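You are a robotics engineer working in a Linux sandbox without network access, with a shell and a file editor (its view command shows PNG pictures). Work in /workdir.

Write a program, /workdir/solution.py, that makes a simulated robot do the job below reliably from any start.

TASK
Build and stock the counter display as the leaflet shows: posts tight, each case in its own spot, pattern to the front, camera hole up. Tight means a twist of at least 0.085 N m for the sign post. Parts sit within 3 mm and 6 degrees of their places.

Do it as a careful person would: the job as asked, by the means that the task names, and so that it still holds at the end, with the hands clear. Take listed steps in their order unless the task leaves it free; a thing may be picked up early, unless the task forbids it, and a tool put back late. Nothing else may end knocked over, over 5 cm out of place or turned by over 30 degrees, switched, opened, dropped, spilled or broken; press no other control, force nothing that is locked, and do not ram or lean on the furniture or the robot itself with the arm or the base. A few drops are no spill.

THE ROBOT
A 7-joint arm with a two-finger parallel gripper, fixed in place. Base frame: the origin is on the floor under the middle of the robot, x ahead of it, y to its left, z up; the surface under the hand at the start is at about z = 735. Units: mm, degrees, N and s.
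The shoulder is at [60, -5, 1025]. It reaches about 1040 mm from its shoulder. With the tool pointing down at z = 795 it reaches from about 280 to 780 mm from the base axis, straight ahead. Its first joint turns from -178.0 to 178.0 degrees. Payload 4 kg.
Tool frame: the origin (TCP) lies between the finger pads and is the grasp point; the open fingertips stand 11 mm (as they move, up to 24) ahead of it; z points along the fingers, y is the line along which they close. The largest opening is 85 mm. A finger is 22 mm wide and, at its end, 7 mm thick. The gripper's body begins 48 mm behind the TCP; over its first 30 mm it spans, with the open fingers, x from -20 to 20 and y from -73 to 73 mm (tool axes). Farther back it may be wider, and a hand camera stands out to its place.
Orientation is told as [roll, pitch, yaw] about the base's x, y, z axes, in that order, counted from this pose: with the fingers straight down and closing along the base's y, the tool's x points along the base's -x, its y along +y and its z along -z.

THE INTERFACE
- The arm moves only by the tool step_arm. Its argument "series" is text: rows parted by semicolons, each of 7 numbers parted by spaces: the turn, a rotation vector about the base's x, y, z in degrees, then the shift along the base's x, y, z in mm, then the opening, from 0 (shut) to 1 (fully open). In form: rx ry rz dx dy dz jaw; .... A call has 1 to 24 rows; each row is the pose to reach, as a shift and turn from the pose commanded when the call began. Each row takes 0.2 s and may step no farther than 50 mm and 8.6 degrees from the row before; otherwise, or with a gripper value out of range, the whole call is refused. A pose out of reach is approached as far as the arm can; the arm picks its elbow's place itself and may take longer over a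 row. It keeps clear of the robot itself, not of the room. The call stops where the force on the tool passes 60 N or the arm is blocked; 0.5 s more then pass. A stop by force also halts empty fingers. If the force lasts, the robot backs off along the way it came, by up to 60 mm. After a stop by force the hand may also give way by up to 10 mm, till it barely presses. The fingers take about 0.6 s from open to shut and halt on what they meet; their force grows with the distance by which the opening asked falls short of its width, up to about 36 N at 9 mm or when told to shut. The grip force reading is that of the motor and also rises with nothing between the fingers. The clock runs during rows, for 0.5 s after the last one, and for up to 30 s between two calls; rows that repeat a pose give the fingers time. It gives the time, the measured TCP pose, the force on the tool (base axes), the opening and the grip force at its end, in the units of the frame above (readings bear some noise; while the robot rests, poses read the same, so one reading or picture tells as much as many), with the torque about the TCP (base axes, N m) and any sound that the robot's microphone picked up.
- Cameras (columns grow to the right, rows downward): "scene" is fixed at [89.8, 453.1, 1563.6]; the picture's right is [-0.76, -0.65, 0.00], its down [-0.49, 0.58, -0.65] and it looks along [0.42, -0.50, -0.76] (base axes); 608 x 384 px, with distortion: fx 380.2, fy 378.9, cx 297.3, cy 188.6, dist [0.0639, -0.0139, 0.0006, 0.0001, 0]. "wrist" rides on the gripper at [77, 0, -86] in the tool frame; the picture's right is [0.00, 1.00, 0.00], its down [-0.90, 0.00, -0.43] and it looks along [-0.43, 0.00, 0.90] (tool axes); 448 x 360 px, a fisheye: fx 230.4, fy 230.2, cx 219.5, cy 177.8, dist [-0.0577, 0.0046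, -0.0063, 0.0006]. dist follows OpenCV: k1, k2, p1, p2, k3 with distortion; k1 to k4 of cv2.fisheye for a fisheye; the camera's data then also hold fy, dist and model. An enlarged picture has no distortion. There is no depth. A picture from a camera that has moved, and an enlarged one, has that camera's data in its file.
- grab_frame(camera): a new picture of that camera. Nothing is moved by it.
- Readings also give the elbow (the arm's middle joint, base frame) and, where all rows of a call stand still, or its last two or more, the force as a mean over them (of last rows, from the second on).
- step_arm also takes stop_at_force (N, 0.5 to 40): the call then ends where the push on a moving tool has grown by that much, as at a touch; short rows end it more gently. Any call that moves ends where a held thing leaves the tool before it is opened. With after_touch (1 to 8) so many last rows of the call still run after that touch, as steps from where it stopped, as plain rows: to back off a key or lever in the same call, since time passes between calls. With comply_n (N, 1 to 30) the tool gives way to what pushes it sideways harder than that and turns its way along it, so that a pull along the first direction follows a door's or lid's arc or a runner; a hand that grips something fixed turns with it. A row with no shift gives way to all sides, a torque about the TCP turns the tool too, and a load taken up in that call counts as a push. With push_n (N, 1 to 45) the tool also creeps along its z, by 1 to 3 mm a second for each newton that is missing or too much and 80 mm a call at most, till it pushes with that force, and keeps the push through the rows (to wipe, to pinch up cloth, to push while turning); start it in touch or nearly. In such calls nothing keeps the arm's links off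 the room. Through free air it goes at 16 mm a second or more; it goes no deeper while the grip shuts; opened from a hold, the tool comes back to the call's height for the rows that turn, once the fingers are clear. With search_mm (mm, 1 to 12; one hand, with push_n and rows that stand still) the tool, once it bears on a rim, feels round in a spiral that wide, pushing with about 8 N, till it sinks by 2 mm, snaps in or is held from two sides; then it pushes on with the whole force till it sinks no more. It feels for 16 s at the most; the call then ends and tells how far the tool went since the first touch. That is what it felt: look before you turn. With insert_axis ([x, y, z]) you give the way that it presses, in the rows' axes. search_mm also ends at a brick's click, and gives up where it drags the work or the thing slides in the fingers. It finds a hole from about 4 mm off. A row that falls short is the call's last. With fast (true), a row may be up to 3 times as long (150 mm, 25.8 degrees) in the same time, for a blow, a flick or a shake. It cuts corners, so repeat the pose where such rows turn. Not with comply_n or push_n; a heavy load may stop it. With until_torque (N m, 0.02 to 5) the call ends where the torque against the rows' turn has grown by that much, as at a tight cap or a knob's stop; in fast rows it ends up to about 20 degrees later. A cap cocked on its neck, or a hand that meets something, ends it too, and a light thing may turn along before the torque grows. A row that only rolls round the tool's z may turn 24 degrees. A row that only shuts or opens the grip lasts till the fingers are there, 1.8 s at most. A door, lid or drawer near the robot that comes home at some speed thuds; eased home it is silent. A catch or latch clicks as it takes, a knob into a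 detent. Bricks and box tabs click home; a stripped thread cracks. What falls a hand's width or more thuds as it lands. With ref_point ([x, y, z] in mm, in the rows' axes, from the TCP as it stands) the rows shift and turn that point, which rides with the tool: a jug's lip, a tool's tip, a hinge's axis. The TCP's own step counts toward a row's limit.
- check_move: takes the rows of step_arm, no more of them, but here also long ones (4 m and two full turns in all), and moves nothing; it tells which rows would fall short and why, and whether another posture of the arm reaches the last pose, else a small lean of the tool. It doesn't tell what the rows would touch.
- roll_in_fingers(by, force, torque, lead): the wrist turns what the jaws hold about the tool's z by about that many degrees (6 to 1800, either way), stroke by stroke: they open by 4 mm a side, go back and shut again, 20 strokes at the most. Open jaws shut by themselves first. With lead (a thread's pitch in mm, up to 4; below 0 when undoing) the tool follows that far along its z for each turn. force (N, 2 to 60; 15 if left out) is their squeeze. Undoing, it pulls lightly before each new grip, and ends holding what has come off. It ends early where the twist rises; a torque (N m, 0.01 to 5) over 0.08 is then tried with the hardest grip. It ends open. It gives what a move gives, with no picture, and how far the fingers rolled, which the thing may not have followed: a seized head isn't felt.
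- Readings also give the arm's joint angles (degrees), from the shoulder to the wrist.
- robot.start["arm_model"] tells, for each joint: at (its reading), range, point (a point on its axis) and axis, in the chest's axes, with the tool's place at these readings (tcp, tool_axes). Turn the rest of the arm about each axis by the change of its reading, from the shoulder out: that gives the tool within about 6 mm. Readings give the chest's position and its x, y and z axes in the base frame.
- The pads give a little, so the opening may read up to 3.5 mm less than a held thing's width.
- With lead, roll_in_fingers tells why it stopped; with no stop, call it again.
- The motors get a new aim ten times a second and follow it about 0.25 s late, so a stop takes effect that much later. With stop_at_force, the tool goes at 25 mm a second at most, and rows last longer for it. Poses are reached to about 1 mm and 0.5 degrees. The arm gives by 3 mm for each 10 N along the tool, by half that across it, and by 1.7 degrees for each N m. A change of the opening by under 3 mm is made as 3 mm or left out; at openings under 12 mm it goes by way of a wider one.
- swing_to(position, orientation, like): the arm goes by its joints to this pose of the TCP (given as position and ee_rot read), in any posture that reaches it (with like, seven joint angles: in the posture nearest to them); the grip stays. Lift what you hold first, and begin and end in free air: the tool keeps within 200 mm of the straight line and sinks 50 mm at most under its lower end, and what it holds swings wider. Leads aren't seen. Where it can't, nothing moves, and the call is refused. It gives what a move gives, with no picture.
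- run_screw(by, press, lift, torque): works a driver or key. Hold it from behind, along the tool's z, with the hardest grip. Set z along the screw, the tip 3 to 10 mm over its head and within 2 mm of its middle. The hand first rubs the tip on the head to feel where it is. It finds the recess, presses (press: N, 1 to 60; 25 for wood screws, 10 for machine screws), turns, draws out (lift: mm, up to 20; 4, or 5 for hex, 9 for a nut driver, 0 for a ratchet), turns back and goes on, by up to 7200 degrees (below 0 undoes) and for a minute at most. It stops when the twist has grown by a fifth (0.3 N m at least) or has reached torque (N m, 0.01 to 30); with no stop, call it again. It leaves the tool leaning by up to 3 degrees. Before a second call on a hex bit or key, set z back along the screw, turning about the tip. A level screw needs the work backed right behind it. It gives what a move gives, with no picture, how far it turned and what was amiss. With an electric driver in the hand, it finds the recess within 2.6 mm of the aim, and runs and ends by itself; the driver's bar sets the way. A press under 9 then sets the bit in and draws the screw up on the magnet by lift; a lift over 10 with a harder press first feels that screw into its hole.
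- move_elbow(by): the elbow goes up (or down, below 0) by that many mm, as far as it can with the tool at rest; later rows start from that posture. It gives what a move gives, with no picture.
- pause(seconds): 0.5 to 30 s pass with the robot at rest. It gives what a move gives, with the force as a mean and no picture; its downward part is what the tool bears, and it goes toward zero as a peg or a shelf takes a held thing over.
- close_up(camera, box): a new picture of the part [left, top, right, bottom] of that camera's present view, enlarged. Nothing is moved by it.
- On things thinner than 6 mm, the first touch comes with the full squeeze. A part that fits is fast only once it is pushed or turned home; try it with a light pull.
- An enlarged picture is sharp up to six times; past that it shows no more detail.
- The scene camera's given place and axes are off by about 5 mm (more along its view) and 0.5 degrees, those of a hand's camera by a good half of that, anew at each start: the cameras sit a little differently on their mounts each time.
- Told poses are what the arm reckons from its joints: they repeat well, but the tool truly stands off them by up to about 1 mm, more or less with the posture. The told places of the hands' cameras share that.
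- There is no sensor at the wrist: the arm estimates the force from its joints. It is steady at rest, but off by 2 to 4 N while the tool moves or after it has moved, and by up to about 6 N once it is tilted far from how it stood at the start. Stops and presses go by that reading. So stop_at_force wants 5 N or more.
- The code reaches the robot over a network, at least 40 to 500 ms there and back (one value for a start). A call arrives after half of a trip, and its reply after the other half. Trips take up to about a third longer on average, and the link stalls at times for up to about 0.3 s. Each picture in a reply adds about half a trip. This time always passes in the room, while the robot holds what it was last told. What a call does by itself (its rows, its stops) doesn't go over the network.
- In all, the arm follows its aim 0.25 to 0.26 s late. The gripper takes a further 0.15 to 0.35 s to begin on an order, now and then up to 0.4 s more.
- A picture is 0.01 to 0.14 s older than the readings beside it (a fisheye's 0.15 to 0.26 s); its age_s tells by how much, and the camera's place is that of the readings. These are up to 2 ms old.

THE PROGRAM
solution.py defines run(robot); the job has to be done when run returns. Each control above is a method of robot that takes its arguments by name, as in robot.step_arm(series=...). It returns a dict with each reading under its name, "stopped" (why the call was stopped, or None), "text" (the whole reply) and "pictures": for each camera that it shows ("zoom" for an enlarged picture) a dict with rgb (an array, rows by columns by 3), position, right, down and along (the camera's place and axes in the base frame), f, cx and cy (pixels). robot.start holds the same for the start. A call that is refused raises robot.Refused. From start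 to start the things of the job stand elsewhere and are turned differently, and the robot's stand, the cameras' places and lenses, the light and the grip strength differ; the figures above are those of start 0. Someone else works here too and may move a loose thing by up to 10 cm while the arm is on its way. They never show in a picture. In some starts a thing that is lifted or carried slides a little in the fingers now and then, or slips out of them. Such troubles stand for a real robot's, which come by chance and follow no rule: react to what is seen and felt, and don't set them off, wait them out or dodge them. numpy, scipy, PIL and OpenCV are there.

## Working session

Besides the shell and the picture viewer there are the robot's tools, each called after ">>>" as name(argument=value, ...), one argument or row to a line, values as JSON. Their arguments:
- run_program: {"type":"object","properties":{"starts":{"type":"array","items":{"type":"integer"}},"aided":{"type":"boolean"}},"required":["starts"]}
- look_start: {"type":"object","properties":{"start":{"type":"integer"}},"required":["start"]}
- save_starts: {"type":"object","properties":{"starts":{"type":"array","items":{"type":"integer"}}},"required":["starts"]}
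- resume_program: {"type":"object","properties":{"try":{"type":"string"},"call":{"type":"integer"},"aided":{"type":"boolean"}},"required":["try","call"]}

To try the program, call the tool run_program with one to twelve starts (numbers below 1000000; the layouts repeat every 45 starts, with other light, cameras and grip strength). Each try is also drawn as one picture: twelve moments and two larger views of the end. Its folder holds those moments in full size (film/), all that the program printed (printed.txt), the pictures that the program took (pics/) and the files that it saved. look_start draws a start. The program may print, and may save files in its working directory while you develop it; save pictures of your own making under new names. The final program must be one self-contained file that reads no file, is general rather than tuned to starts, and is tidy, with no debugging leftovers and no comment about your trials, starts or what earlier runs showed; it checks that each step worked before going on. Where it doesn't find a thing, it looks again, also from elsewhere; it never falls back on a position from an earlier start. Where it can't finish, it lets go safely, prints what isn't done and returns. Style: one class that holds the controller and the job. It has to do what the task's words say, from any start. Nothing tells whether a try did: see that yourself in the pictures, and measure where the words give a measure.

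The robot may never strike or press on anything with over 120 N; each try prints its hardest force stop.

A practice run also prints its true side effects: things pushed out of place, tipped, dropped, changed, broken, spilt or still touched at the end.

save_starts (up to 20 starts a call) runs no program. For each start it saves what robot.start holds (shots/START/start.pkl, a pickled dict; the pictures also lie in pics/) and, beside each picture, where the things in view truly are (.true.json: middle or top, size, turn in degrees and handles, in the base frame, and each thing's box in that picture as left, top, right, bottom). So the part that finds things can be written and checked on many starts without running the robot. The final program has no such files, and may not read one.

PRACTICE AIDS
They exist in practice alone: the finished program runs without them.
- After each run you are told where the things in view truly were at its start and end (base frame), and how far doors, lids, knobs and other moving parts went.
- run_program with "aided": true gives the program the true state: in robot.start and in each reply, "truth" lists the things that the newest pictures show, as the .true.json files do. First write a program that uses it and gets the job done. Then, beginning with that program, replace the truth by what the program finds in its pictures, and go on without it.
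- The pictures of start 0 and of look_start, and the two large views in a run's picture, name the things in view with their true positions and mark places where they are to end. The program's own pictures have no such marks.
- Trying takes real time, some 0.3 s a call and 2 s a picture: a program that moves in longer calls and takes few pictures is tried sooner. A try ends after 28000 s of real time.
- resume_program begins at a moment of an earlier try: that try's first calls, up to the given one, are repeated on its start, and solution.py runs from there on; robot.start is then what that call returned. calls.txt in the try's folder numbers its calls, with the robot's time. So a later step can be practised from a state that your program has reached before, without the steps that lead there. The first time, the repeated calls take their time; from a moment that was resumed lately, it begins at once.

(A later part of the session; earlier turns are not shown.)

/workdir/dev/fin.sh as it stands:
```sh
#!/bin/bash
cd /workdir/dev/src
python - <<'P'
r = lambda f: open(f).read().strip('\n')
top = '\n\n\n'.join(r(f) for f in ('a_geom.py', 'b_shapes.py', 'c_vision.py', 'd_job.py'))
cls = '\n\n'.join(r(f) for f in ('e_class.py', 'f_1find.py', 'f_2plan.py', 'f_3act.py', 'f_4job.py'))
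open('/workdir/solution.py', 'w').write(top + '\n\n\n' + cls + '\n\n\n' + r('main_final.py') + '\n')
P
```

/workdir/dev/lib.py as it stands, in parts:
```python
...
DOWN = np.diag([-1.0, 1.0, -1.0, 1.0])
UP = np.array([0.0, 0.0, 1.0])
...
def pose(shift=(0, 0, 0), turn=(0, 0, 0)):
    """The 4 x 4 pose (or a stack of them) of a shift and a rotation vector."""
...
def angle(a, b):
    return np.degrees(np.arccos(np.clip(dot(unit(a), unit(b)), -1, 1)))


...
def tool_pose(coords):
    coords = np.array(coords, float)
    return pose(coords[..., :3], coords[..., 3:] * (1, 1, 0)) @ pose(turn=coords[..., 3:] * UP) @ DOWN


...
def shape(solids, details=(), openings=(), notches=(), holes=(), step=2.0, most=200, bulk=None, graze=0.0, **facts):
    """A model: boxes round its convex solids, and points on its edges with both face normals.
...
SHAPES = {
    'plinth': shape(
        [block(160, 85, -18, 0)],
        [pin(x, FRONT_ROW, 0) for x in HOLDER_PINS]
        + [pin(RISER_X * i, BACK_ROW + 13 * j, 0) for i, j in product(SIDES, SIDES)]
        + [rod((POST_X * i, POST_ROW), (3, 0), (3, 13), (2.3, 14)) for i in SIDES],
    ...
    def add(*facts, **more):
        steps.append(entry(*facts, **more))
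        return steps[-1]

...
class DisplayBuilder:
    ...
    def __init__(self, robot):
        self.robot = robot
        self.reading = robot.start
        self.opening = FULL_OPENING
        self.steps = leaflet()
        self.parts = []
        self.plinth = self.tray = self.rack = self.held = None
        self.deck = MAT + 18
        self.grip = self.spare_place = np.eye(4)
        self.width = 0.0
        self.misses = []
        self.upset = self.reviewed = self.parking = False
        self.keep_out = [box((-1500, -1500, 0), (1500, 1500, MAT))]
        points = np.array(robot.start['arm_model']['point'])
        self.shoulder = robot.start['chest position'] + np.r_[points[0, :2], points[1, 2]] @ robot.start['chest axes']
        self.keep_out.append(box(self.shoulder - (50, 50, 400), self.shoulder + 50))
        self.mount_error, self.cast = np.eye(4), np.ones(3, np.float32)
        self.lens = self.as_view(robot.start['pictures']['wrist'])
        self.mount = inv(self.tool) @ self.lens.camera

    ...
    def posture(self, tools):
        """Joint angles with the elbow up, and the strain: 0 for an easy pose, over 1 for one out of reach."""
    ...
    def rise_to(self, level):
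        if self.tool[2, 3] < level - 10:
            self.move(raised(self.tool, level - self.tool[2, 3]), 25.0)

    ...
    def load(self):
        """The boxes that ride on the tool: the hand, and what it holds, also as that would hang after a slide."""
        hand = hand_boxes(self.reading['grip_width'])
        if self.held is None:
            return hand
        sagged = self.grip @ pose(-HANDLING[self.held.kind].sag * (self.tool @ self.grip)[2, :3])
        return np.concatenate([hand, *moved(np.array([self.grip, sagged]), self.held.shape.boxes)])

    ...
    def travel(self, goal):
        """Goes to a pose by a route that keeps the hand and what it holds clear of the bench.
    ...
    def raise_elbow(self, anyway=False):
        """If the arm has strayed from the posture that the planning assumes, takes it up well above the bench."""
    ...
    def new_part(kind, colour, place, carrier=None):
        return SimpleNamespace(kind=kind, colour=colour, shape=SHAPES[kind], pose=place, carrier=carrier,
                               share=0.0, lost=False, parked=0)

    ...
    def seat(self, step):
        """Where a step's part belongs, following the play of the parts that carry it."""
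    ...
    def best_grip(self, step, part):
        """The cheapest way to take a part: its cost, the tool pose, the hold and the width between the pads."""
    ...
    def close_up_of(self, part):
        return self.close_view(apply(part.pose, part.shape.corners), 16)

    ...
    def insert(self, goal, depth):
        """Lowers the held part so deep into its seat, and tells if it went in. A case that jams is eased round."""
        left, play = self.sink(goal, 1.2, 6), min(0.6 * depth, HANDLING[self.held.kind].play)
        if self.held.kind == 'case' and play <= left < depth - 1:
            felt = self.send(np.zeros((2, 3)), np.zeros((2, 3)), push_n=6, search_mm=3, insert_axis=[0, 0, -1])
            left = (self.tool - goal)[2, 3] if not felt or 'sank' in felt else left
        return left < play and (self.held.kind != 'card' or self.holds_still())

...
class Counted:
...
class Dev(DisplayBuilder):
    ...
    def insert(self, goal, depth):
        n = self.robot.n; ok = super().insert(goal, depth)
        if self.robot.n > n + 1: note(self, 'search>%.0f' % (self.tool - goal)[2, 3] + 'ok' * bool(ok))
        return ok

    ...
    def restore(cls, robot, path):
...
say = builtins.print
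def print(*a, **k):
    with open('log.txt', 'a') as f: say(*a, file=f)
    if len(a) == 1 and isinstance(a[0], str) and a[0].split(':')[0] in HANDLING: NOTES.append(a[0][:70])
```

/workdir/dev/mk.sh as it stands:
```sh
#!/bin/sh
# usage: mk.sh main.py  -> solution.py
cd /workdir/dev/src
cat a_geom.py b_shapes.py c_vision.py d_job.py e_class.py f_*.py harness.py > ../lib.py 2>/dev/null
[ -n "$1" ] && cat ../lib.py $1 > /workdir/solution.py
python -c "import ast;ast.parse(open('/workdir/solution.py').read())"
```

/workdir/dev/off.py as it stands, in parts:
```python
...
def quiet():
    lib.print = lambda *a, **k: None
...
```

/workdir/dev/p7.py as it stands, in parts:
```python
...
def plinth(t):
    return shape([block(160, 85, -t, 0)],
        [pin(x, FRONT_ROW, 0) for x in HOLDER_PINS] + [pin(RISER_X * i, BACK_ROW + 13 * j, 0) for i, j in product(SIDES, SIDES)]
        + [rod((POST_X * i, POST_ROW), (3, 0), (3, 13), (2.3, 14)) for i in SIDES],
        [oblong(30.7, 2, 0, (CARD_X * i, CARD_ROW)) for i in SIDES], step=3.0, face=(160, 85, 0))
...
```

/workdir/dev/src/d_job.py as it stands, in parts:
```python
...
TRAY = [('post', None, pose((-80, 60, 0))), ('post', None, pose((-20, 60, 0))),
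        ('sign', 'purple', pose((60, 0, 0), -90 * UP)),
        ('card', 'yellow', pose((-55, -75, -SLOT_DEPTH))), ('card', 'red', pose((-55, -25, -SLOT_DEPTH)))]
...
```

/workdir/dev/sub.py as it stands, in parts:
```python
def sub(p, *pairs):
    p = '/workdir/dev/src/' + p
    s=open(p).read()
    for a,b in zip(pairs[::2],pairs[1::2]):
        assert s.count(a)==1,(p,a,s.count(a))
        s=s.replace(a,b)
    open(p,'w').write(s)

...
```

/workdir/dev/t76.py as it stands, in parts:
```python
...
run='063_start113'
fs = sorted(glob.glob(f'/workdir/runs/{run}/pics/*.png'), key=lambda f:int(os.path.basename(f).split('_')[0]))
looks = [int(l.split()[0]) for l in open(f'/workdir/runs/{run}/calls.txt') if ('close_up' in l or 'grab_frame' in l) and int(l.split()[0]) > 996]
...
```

View /workdir/tmp/m.png

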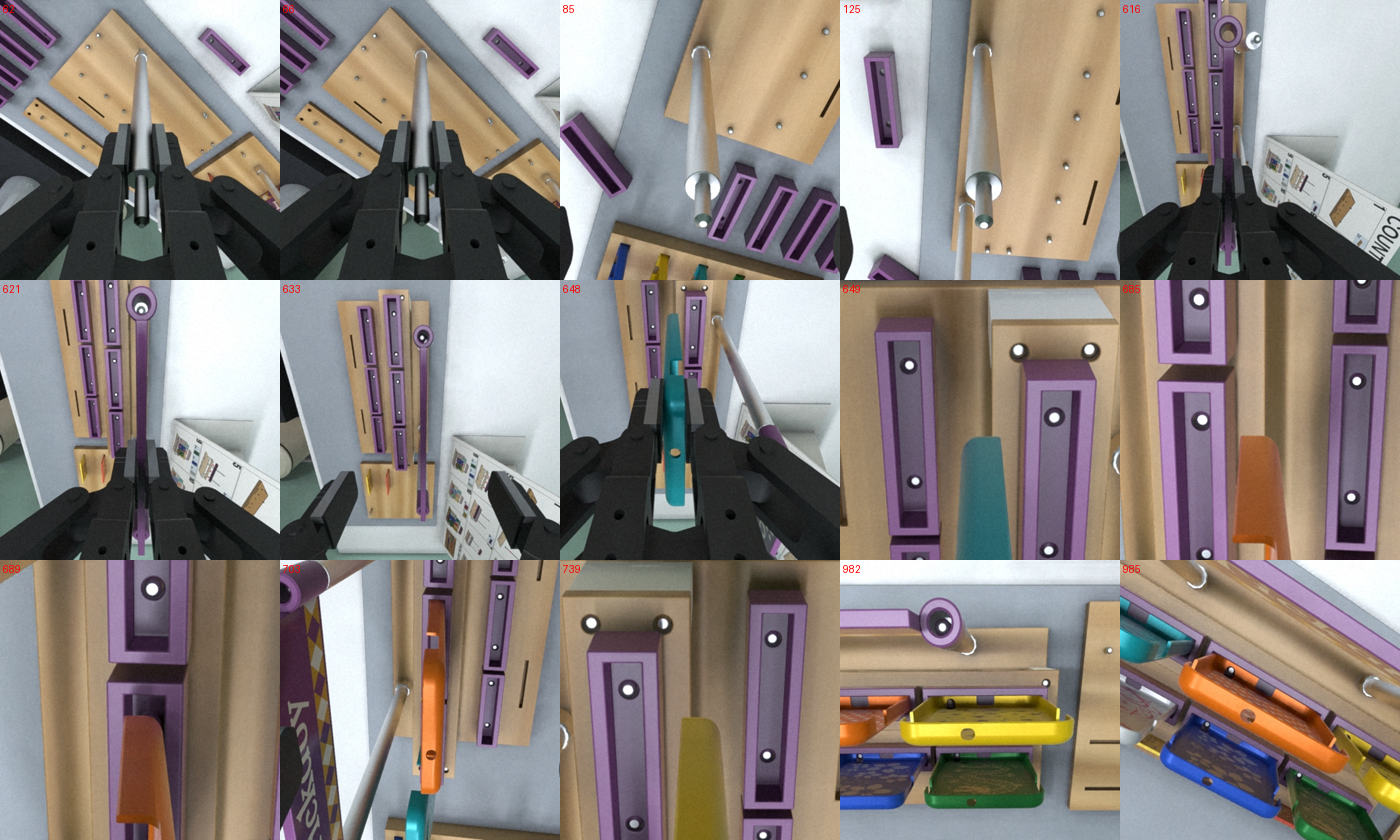

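```bash
cd /workdir; python - <<'E'
import glob,os,cv2,numpy as np,json,sys
sys.path.insert(0,'dev')
res=[]
for d,c,yaw in (('runs/056_start113',(661,95,782),45),):
    fs = sorted(glob.glob(d+'/pics/*.png'), key=lambda f:int(os.path.basename(f).split('_')[0]))
    for f in fs:
        n=int(os.path.basename(f).split('_')[0])
        j=json.load(open(f.replace('.png','.json')))
        cc,yy=(c,yaw) if n<560 else ((453,392,1019),135)
        v=np.array(j['position'])-cc; dist=np.linalg.norm(v); v/=dist
        ny=np.array([np.sin(np.radians(yy)),-np.cos(np.radians(yy)),0])
        x=np.array([j['right'],j['down'],j['along']])@(-v)
        if x[2]<0.5: continue
        u=np.array([j['cx'],j['cy']])+j['f']*x[:2]/x[2]
        im=cv2.imread(f)
        if 20<u[0]<im.shape[1]-20 and 20<u[1]<im.shape[0]-20: res.append((round(v@ny,2),n,round(dist),os.path.basename(f)))
res.sort(); print(res[:8]); print(res[-10:])
E
ls runs | grep "^062"; grep -h -i "sign" runs/062_*/log.txt | cut -c1-200 | head -20
```

```text
[(np.float64(-0.95), 248, 599, '248_wrist.png'), (np.float64(-0.95), 264, 601, '264_wrist.png'), (np.float64(-0.89), 534, 660, '534_zoom.png'), (np.float64(-0.89), 536, 660, '536_wrist.png'), (np.float64(-0.87), 530, 675, '530_zoom.png'), (np.float64(-0.87), 532, 675, '532_wrist.png'), (np.float64(-0.87), 546, 672, '546_wrist.png'), (np.float64(-0.86), 526, 676, '526_zoom.png')]
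[(np.float64(0.13), 1049, 223, '1049_wrist.png'), (np.float64(0.13), 1050, 223, '1050_zoom.png'), (np.float64(0.15), 849, 225, '849_wrist.png'), (np.float64(0.15), 850, 225, '850_zoom.png'), (np.float64(0.15), 880, 224, '880_wrist.png'), (np.float64(0.15), 881, 224, '881_zoom.png'), (np.float64(0.15), 976, 224, '976_wrist.png'), (np.float64(0.15), 977, 224, '977_zoom.png'), (np.float64(0.16), 944, 224, '944_wrist.png'), (np.float64(0.16), 945, 224, '945_zoom.png')]
062_start101
062_start102
062_start104
062_start108
062_start90
062_start93
062_start96
062_start99
=== step 11 sign purple install
   [456] fit#222 sign 0.94 d=[ 0.14  0.78 -0.18 -0.07  0.03  0.08] -> [ 434.86 -350.3   755.95    0.05    0.12 -179.91]
  take sign purple hold [ 0.    0.   52.41 -0.   -0.    0.  ] cost 0.3  tool [ 434.83 -350.37  808.36    0.08   -0.03 -179.91] j (array([-43.12,  42.69,   0.  ,  90.78,   0.  ,  46.56,  43.28]), np.fl
sign: the part slipped out
=== step 11 sign purple track_down
=== step 11 sign purple install
   [501] fit#240 sign 0.89 d=[-1.1   0.72  0.31 -0.48 -0.01  0.26] -> [ 435.99 -350.2   756.42   -0.02    0.76 -179.73]
  take sign purple hold [ 0.    0.   52.41  0.    0.   -0.  ] cost 0.3  tool [ 436.   -350.65  808.83    0.48    0.01 -179.73] j (array([-43.21,  42.92,   0.  ,  90.16,   0.  ,  47.27,  43.79]), np.fl
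   [514] fit#241 sign 0.90 d=[-0.88  0.27  0.17 -0.05  0.02  0.05] -> [ 499.11   -4.09 1030.15   -0.04   -0.11  -93.35]
  lined up sign end [0.  0.  0.4 0.  0.  0. ] grip [-1.38 -0.26 52.45 -0.05  0.1   0.05] [-15.1, 18.9, -21.3, 78.2, 6.8, 84.1, 81.0]
   [519] fit#244 sign 0.89 d=[ 0.06  0.06  0.17  0.16  0.01 -0.01] -> [ 521.16   -6.22 1018.78   -0.16    0.02  -93.75]
   [530] fit#247 sign 0.89 d=[ 0.27  0.78  0.04 -0.    0.    0.05] -> [521.27  -5.81 992.68  -0.     0.   -93.44]
  inspected sign [ 0.27  0.78  0.04 -0.    0.    0.05] on plinth [  0.86  73.32 235.04  -0.     0.     0.05]
=== step 11 sign purple check
   [645] fit#283 sign 0.90 d=[ 0.86 -1.57  0.21 -0.   -0.   -0.18] -> [520.92  -5.78 992.78  -0.     0.   -93.61]
  inspected sign [ 1.13 -0.79  0.25 -0.01 -0.   -0.13] on plinth [  1.72  71.75 235.25  -0.01  -0.    -0.13]
=== step 11 sign purple check
   [687] fit#303 sign 0.88 d=[-0.81 -1.66  0.06 -0.    0.    0.23] -> [520.68  -6.27 992.86  -0.01   0.01 -93.41]
  inspected sign [ 0.32 -2.45  0.31 -0.01 -0.    0.1 ] on plinth [  0.91  70.09 235.31  -0.01  -0.     0.1 ]
=== step 11 sign purple check
```

```bash
cd /workdir/dev; cat > src/main_x.py <<'E'


def run(robot):
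    b = Dev.restore(Counted(robot, 996), '/workdir/runs/057_start113/st/1174.pkl')
    b.reading = robot.start; b.opening = 85.0; b.draw = False
    sign = b.steps[11].part
    for k, (y, lean) in enumerate(((130, -25), (-170, 25))):
        for yaw in (90, 270):
            try:
                tool = b.plinth.pose @ pose((0, 71 + y, 400), (lean, 0, 0)) @ pose(turn=yaw * UP) @ DOWN
                b.travel(tool)
                v = b.close_up_of(sign)
                cv2.imwrite(f'sign{k}_{yaw}.png', np.clip(v.image, 0, 255).astype(np.uint8)[:, :, ::-1])
                break
            except RuntimeError as e:
                say(k, yaw, e)
E
./mk.sh main_x.py
```

```text
(no output)
```

>>> resume_program(
  try="056_start113",
  call=996,
)

```text
start 113: the program ran to its end; ended at 2383 s after 21 calls; force stops 0; side effects: none; picture: runs/065_start113/film.png
truly, at the start (base frame, mm): display plinth middle [403.0, 339.0, 756.0], turned -45.0 degrees; white riser middle [437.0, 58.0, 774.0], turned 156.0 degrees; white riser middle [514.0, -23.0, 774.0], turned -158.0 degrees; display shelf middle [293.0, 230.0, 749.0], turned -45.0 degrees; header sign middle [661.0, 95.0, 782.0], turned 45.0 degrees; yellow price card middle [527.0, 124.0, 770.0], turned -45.0 degrees; red offer card middle [562.0, 159.0, 770.0], turned -45.0 degrees; purple case holder middle [113.0, 389.0, 754.0], turned -45.0 degrees; teal wave phone case middle [122.0, 589.0, 822.0], turned -45.0 degrees; purple case holder middle [148.0, 424.0, 754.0], turned -45.0 degrees; orange dotted phone case middle [16.0, 483.0, 822.0], turned -45.0 degrees; purple case holder middle [184.0, 460.0, 754.0], turned -45.0 degrees; yellow star phone case middle [158.0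, 624.0, 822.0], turned -45.0 degrees; purple case holder middle [219.0, 495.0, 754.0], turned -45.0 degrees; white heart phone case middle [51.0, 518.0, 822.0], turned -45.0 degrees; purple case holder middle [384.0, 635.0, 748.0], turned 113.0 degrees
truly, at the end (base frame, mm): display plinth middle [403.0, 341.0, 756.0], turned -45.0 degrees; white riser middle [317.0, 467.0, 792.0], turned -45.0 degrees; display shelf middle [423.0, 361.0, 827.0], turned 135.0 degrees; header sign middle [453.0, 392.0, 1019.0], turned 135.0 degrees; yellow price card middle [460.0, 125.0, 750.0], turned -48.0 degrees; red offer card middle [409.0, 239.0, 772.0], turned -45.0 degrees; purple case holder middle [311.0, 390.0, 772.0], turned 135.0 degrees; teal wave phone case middle [352.0, 431.0, 912.0], turned -45.0 degrees; purple case holder middle [494.0, 290.0, 842.0], turned -45.0 degrees; orange dotted phone case middle [423.0, 361.0, 912.0], turned -45.0 degrees; purple case holder middle [453.0, 249.0, 772.0], turned -46.0 degrees; yellow star phone case middle [493.0, 289.0, 912.0], turned -45.0 degrees; purple case holder middle [382.0, 320.0, 772.0], turned 135.0 degrees; white heart phone case middle [312.0, 390.0, 842.0], turned -45.0 degrees; purple case holder middle [423.0, 361.0, 842.0], turned -45.0 degrees; blue flower phone case middle [382.0, 319.0, 842.0], turned -45.0 degrees
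0 90 the arm falls short
0 270 the arm falls short
```

```bash
cd /workdir/dev; cat > src/main_x.py <<'E'


def run(robot):
    b = Dev(Counted(robot, 0)); b.draw = False
    b.raise_elbow(anyway=True); b.rise_to(1100)
    sign = b.new_part('sign', 'purple', pose((485, -450, 757)))
    for k, (x, y, z, lean) in enumerate(((400, -270, 1100, -25), (400, -560, 1100, 15), (380, -640, 1000, 30))):
        for yaw in (180, 90):
            try:
                tool = tool_pose((x, y, z, lean, 0, yaw))
                b.travel(tool)
                v = b.close_up_of(sign)
                cv2.imwrite(f'sign{k}.png', np.clip(v.image, 0, 255).astype(np.uint8)[:, :, ::-1])
                break
            except RuntimeError as e:
                say(k, yaw, e)
E
./mk.sh main_x.py; grep -n "class Counted" -A8 src/harness.py; grep -n "class Dev" -A8 src/harness.py
```

```text
8:class Counted:
9-    def __init__(self, robot, n=0):
10-        self._r, self.n, self.start, self.Refused = robot, n, robot.start, robot.Refused
11-        self.truth = robot.start.get('truth')
12-
13-    def __getattr__(self, name):
14-        def call(**k):
15-            self.n += 1
16-            try: r = getattr(self._r, name)(**k)
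44:class Dev(DisplayBuilder):
45-    draw = True
46-    nfit = 0
47-
48-    def fit(self, views, members, spread, about=None, search=True):
49-        f = members[0].pose if about is None else about
50-        change, share = super().fit(views, members, spread, about, search)
51-        if about is not None and spread[0] > 1 and (members[0] is self.held or spread[0] > 1.5): return change, share
52-        self.nfit += 1
```

>>> run_program(
  starts=[0],
  aided=true,
)

```text
start 0: the program ran to its end; ended at 63 s after 42 calls; force stops 0; side effects: none; picture: runs/066_start0/film.png
truly, at the start (base frame, mm): display plinth middle [475.0, -95.0, 756.0], turned -90.0 degrees; white riser middle [285.0, -403.0, 774.0], turned -167.0 degrees; white riser middle [270.0, -295.0, 774.0], turned -40.0 degrees; display shelf middle [320.0, -95.0, 749.0], turned -90.0 degrees; header sign middle [485.0, -450.0, 782.0], turned 0.0 degrees; yellow price card middle [410.0, -335.0, 770.0], turned -90.0 degrees; red offer card middle [460.0, -335.0, 770.0], turned -90.0 degrees; purple case holder middle [305.0, 145.0, 754.0], turned -90.0 degrees; teal wave phone case middle [453.0, 280.0, 822.0], turned -90.0 degrees; purple case holder middle [355.0, 145.0, 754.0], turned -90.0 degrees; orange dotted phone case middle [303.0, 280.0, 822.0], turned -90.0 degrees; purple case holder middle [405.0, 145.0, 754.0], turned -90.0 degrees; yellow star phone case middle [503.0, 280.0, 822.0], turned -90.0 degrees; purple case holder middle [466.0, 127.0, 754.0], turned 95.0 degrees; white heart phone case middle [353.0, 280.0, 822.0], turned -90.0 degrees; purple case holder middle [707.0, -73.0, 748.0], turned 80.0 degrees
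truly, at the end (base frame, mm): display plinth middle [475.0, -95.0, 756.0], turned -90.0 degrees; white riser middle [285.0, -403.0, 774.0], turned -167.0 degrees; white riser middle [270.0, -295.0, 774.0], turned -40.0 degrees; display shelf middle [320.0, -95.0, 749.0], turned -90.0 degrees; header sign middle [485.0, -450.0, 782.0], turned 0.0 degrees; yellow price card middle [410.0, -335.0, 770.0], turned -90.0 degrees; red offer card middle [460.0, -335.0, 770.0], turned -90.0 degrees; purple case holder middle [305.0, 145.0, 754.0], turned -90.0 degrees; teal wave phone case middle [453.0, 280.0, 822.0], turned -90.0 degrees; purple case holder middle [355.0, 145.0, 754.0], turned -90.0 degrees; orange dotted phone case middle [303.0, 280.0, 822.0], turned -90.0 degrees; purple case holder middle [405.0, 145.0, 754.0], turned -90.0 degrees; yellow star phone case middle [503.0, 280.0, 822.0], turned -90.0 degrees; purple case holder middle [466.0, 127.0, 754.0], turned 95.0 degrees; white heart phone case middle [353.0, 280.0, 822.0], turned -90.0 degrees; purple case holder middle [707.0, -73.0, 748.0], turned 80.0 degrees
1 180 the arm falls short
1 90 the arm falls short
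2 180 the arm falls short
2 90 the arm falls short
```

```bash
cd /workdir/dev; sed -i 's/((400, -270, 1100, -25), (400, -560, 1100, 15), (380, -640, 1000, 30))/((400, -270, 1100, -25), (330, -450, 1050, 0), (350, -560, 900, 15), (330, -580, 880, 30))/' src/main_x.py; ./mk.sh main_x.py
```

```text
(no output)
```

>>> run_program(
  starts=[0],
  aided=true,
)

```text
start 0: the program ran to its end; ended at 28 s after 12 calls; force stops 0; side effects: none; picture: runs/067_start0/film.png
truly, at the start (base frame, mm): display plinth middle [475.0, -95.0, 756.0], turned -90.0 degrees; white riser middle [285.0, -403.0, 774.0], turned -167.0 degrees; white riser middle [270.0, -295.0, 774.0], turned -40.0 degrees; display shelf middle [320.0, -95.0, 749.0], turned -90.0 degrees; header sign middle [485.0, -450.0, 782.0], turned 0.0 degrees; yellow price card middle [410.0, -335.0, 770.0], turned -90.0 degrees; red offer card middle [460.0, -335.0, 770.0], turned -90.0 degrees; purple case holder middle [305.0, 145.0, 754.0], turned -90.0 degrees; teal wave phone case middle [453.0, 280.0, 822.0], turned -90.0 degrees; purple case holder middle [355.0, 145.0, 754.0], turned -90.0 degrees; orange dotted phone case middle [303.0, 280.0, 822.0], turned -90.0 degrees; purple case holder middle [405.0, 145.0, 754.0], turned -90.0 degrees; yellow star phone case middle [503.0, 280.0, 822.0], turned -90.0 degrees; purple case holder middle [466.0, 127.0, 754.0], turned 95.0 degrees; white heart phone case middle [353.0, 280.0, 822.0], turned -90.0 degrees; purple case holder middle [707.0, -73.0, 748.0], turned 80.0 degrees
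truly, at the end (base frame, mm): display plinth middle [475.0, -95.0, 756.0], turned -90.0 degrees; white riser middle [285.0, -403.0, 774.0], turned -167.0 degrees; white riser middle [270.0, -295.0, 774.0], turned -40.0 degrees; display shelf middle [320.0, -95.0, 749.0], turned -90.0 degrees; header sign middle [485.0, -450.0, 782.0], turned 0.0 degrees; yellow price card middle [410.0, -335.0, 770.0], turned -90.0 degrees; red offer card middle [460.0, -335.0, 770.0], turned -90.0 degrees; purple case holder middle [305.0, 145.0, 754.0], turned -90.0 degrees; teal wave phone case middle [453.0, 280.0, 822.0], turned -90.0 degrees; purple case holder middle [355.0, 145.0, 754.0], turned -90.0 degrees; orange dotted phone case middle [303.0, 280.0, 822.0], turned -90.0 degrees; purple case holder middle [405.0, 145.0, 754.0], turned -90.0 degrees; yellow star phone case middle [503.0, 280.0, 822.0], turned -90.0 degrees; purple case holder middle [466.0, 127.0, 754.0], turned 95.0 degrees; white heart phone case middle [353.0, 280.0, 822.0], turned -90.0 degrees; purple case holder middle [707.0, -73.0, 748.0], turned 80.0 degrees
3 180 the way was stopped: stopped in row 2: the arm was blocked; the commanded pose is now the measured one
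3 90 the way was stopped: stopped in row 10: the arm was blocked (forearm on something outside); the commanded pose is now the measured one
```

```bash
cd /workdir; python - <<'E'
import cv2,glob,numpy as np
fs=sorted(glob.glob('runs/067_start0/sign*.png')); print(fs)
cv2.imwrite('tmp/m.png',np.hstack([cv2.resize(cv2.imread(f),(360,360)) for f in fs]))
E
```

```text
['runs/067_start0/sign0.png', 'runs/067_start0/sign1.png', 'runs/067_start0/sign2.png']
```

View /workdir/tmp/m.png

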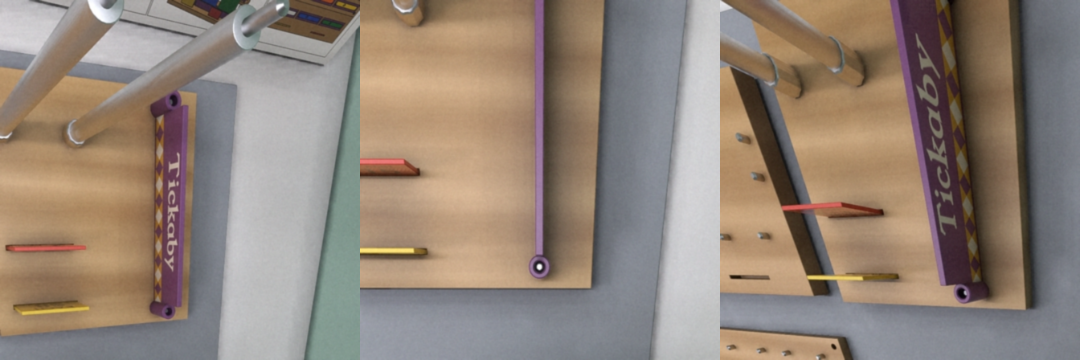

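```bash
cd /workdir/dev; cat > t77.py <<'E'
from off import *
quiet()
seen=set()
for d in sorted(glob.glob('/workdir/runs/0[3-6]*_start*'), reverse=True):
    k=int(d.split('start')[-1])%45
    if k in seen: continue
    for f in sorted(glob.glob(d+'/st/*.pkl'), key=lambda f:int(os.path.basename(f)[:-4])):
        try: b=load(f)
        except Exception as e: break
        if b.steps[10].done and not b.steps[11].done and b.held is None:
            sign=[p for p in b.parts if p.kind=='sign'][0]
            if sign.carrier is None: break
            for p in b.parts: p.shape=SHAPES[p.kind]
            b.misses=[]
            out=[]
            for flip in (0,180):
                sign.pose=sign.pose@pose(turn=flip*UP)
                plan=b.best_grip(b.steps[11],sign)
                t=b.seat(b.steps[11])@plan.end.end@plan.hold
                j0,s0=b.posture(plan.tool); j1,s1=b.posture(t)
                out.append('cost %.0f roll %4.0f>%4.0f strain %.1f %.1f cam %+d tilt %.0f'%(plan.cost,j0[6],j1[6],s0,s1,round((inv(b.plinth.pose)@t)[0,0]),angle(t[:3,2],-UP)))
            print(k,' | '.join(out)); seen.add(k); break
E
python t77.py
```

```text
9 cost 0 roll   35>  85 strain 0.0 0.0 cam -1 tilt 0 | cost 0 roll   35> -95 strain 0.0 0.0 cam +1 tilt 0
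6 cost 3 roll   35>  94 strain 0.0 0.0 cam -1 tilt 3 | cost 3 roll   35> -86 strain 0.0 0.0 cam +1 tilt 3
3 cost 1 roll   50> 109 strain 0.0 0.0 cam -1 tilt 0 | cost 1 roll   50> -71 strain 0.0 0.0 cam +1 tilt 0
0 cost 1 roll   47> 101 strain 0.0 0.0 cam -1 tilt 0 | cost 1 roll   47> -79 strain 0.0 0.0 cam +1 tilt 0
18 cost 3 roll -147> -90 strain 0.0 0.0 cam +1 tilt 3 | cost 3 roll -147>  90 strain 0.0 0.0 cam -1 tilt 3
14 cost 1 roll   42> 100 strain 0.0 0.0 cam -1 tilt 0 | cost 1 roll   42> -80 strain 0.0 0.0 cam +1 tilt 0
12 cost 0 roll   28>  80 strain 0.0 0.0 cam -1 tilt 0 | cost 0 roll   28>-100 strain 0.0 0.0 cam +1 tilt 0
11 cost 1 roll   43>  87 strain 0.0 0.0 cam -1 tilt 0 | cost 1 roll   43> -93 strain 0.0 0.0 cam +1 tilt 0
23 cost 0 roll   36>  91 strain 0.0 0.0 cam -1 tilt 0 | cost 0 roll   36> -89 strain 0.0 0.0 cam +1 tilt 0
21 cost 1 roll   39>  90 strain 0.0 0.0 cam -1 tilt 0 | cost 1 roll   39> -90 strain 0.0 0.0 cam +1 tilt 0
27 cost 12 roll -142> -81 strain 0.0 0.0 cam +1 tilt 12 | cost 10 roll -142>  90 strain 0.0 0.0 cam -1 tilt 12
24 cost 6 roll   44> 104 strain 0.0 0.0 cam -1 tilt 9 | cost 4 roll   52> -88 strain 0.0 0.0 cam +1 tilt 16
20 cost 1 roll   47>  96 strain 0.0 0.0 cam -1 tilt 0 | cost 1 roll   47> -84 strain 0.0 0.0 cam +1 tilt 0
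19 cost 0 roll   36>  90 strain 0.0 0.0 cam -1 tilt 0 | cost 0 roll   36> -90 strain 0.0 0.0 cam +1 tilt 0
17 cost 1 roll   46> 101 strain 0.0 0.0 cam -1 tilt 0 | cost 1 roll   46> -79 strain 0.0 0.0 cam +1 tilt 0
16 cost 0 roll   38>  95 strain 0.0 0.0 cam -1 tilt 0 | cost 0 roll   38> -85 strain 0.0 0.0 cam +1 tilt 0
15 cost 1 roll   53> 108 strain 0.0 0.0 cam -1 tilt 0 | cost 1 roll   53> -72 strain 0.0 0.0 cam +1 tilt 0
13 cost 1 roll   47>  98 strain 0.0 0.0 cam -1 tilt 0 | cost 1 roll   47> -82 strain 0.0 0.0 cam +1 tilt 0
29 cost 1 roll   39>  90 strain 0.0 0.0 cam -1 tilt 0 | cost 1 roll   39> -90 strain 0.0 0.0 cam +1 tilt 0
28 cost 1 roll -144> -90 strain 0.0 0.0 cam +1 tilt 0 | cost 1 roll -144>  90 strain 0.0 0.0 cam -1 tilt 0
26 cost 1 roll -137> -79 strain 0.0 0.0 cam +1 tilt 0 | cost 1 roll -137> 101 strain 0.0 0.0 cam -1 tilt 0
25 cost 0 roll   39>  90 strain 0.0 0.0 cam -1 tilt 0 | cost 0 roll   39> -90 strain 0.0 0.0 cam +1 tilt 0
22 cost 0 roll   27>  80 strain 0.0 0.0 cam -1 tilt 0 | cost 0 roll   27>-100 strain 0.0 0.0 cam +1 tilt 0
8 cost 1 roll   29>  85 strain 0.0 0.0 cam -1 tilt 0 | cost 1 roll   29> -95 strain 0.0 0.0 cam +1 tilt 0
7 cost 1 roll   49> 107 strain 0.0 0.0 cam -1 tilt 0 | cost 1 roll   49> -73 strain 0.0 0.0 cam +1 tilt 0
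5 cost 0 roll   32>  85 strain 0.0 0.0 cam -1 tilt 0 | cost 0 roll   32> -95 strain 0.0 0.0 cam +1 tilt 0
4 cost 1 roll -140> -75 strain 0.0 0.0 cam +1 tilt 0 | cost 1 roll -140> 105 strain 0.0 0.0 cam -1 tilt 0
2 cost 2 roll   33>  90 strain 0.0 0.0 cam -1 tilt 0 | cost 2 roll   33> -90 strain 0.0 0.0 cam +1 tilt 0
1 cost 1 roll -149> -95 strain 0.0 0.0 cam +1 tilt 0 | cost 1 roll -149>  85 strain 0.0 0.0 cam -1 tilt 0
10 cost 2 roll -143> -85 strain 0.0 0.0 cam +1 tilt 0 | cost 2 roll -143>  95 strain 0.0 0.0 cam -1 tilt 0
```

```bash
cd /workdir/dev; python - <<'E'
from sub import *
sub('d_job.py', "pose((60, 0, 0), -90 * UP)", "pose((60, 0, 0), 90 * UP)")
E
rm -rf src_bak17; cp -r src src_bak17; ./fin.sh; cp ../solution.py solution_v068.py; python -c "import ast;ast.parse(open('/workdir/solution.py').read())"; tail -8 ../solution.py
```

```text
            self.withdraw()
        undone = [f'step {number} ({step.kind})' for number, step in enumerate(self.steps, 1)
                  if not step.done or step.part.lost]
        print('Not done: ' + ', '.join(undone) if undone else 'The display is built and stocked.')


def run(robot):
    DisplayBuilder(robot).build()
```

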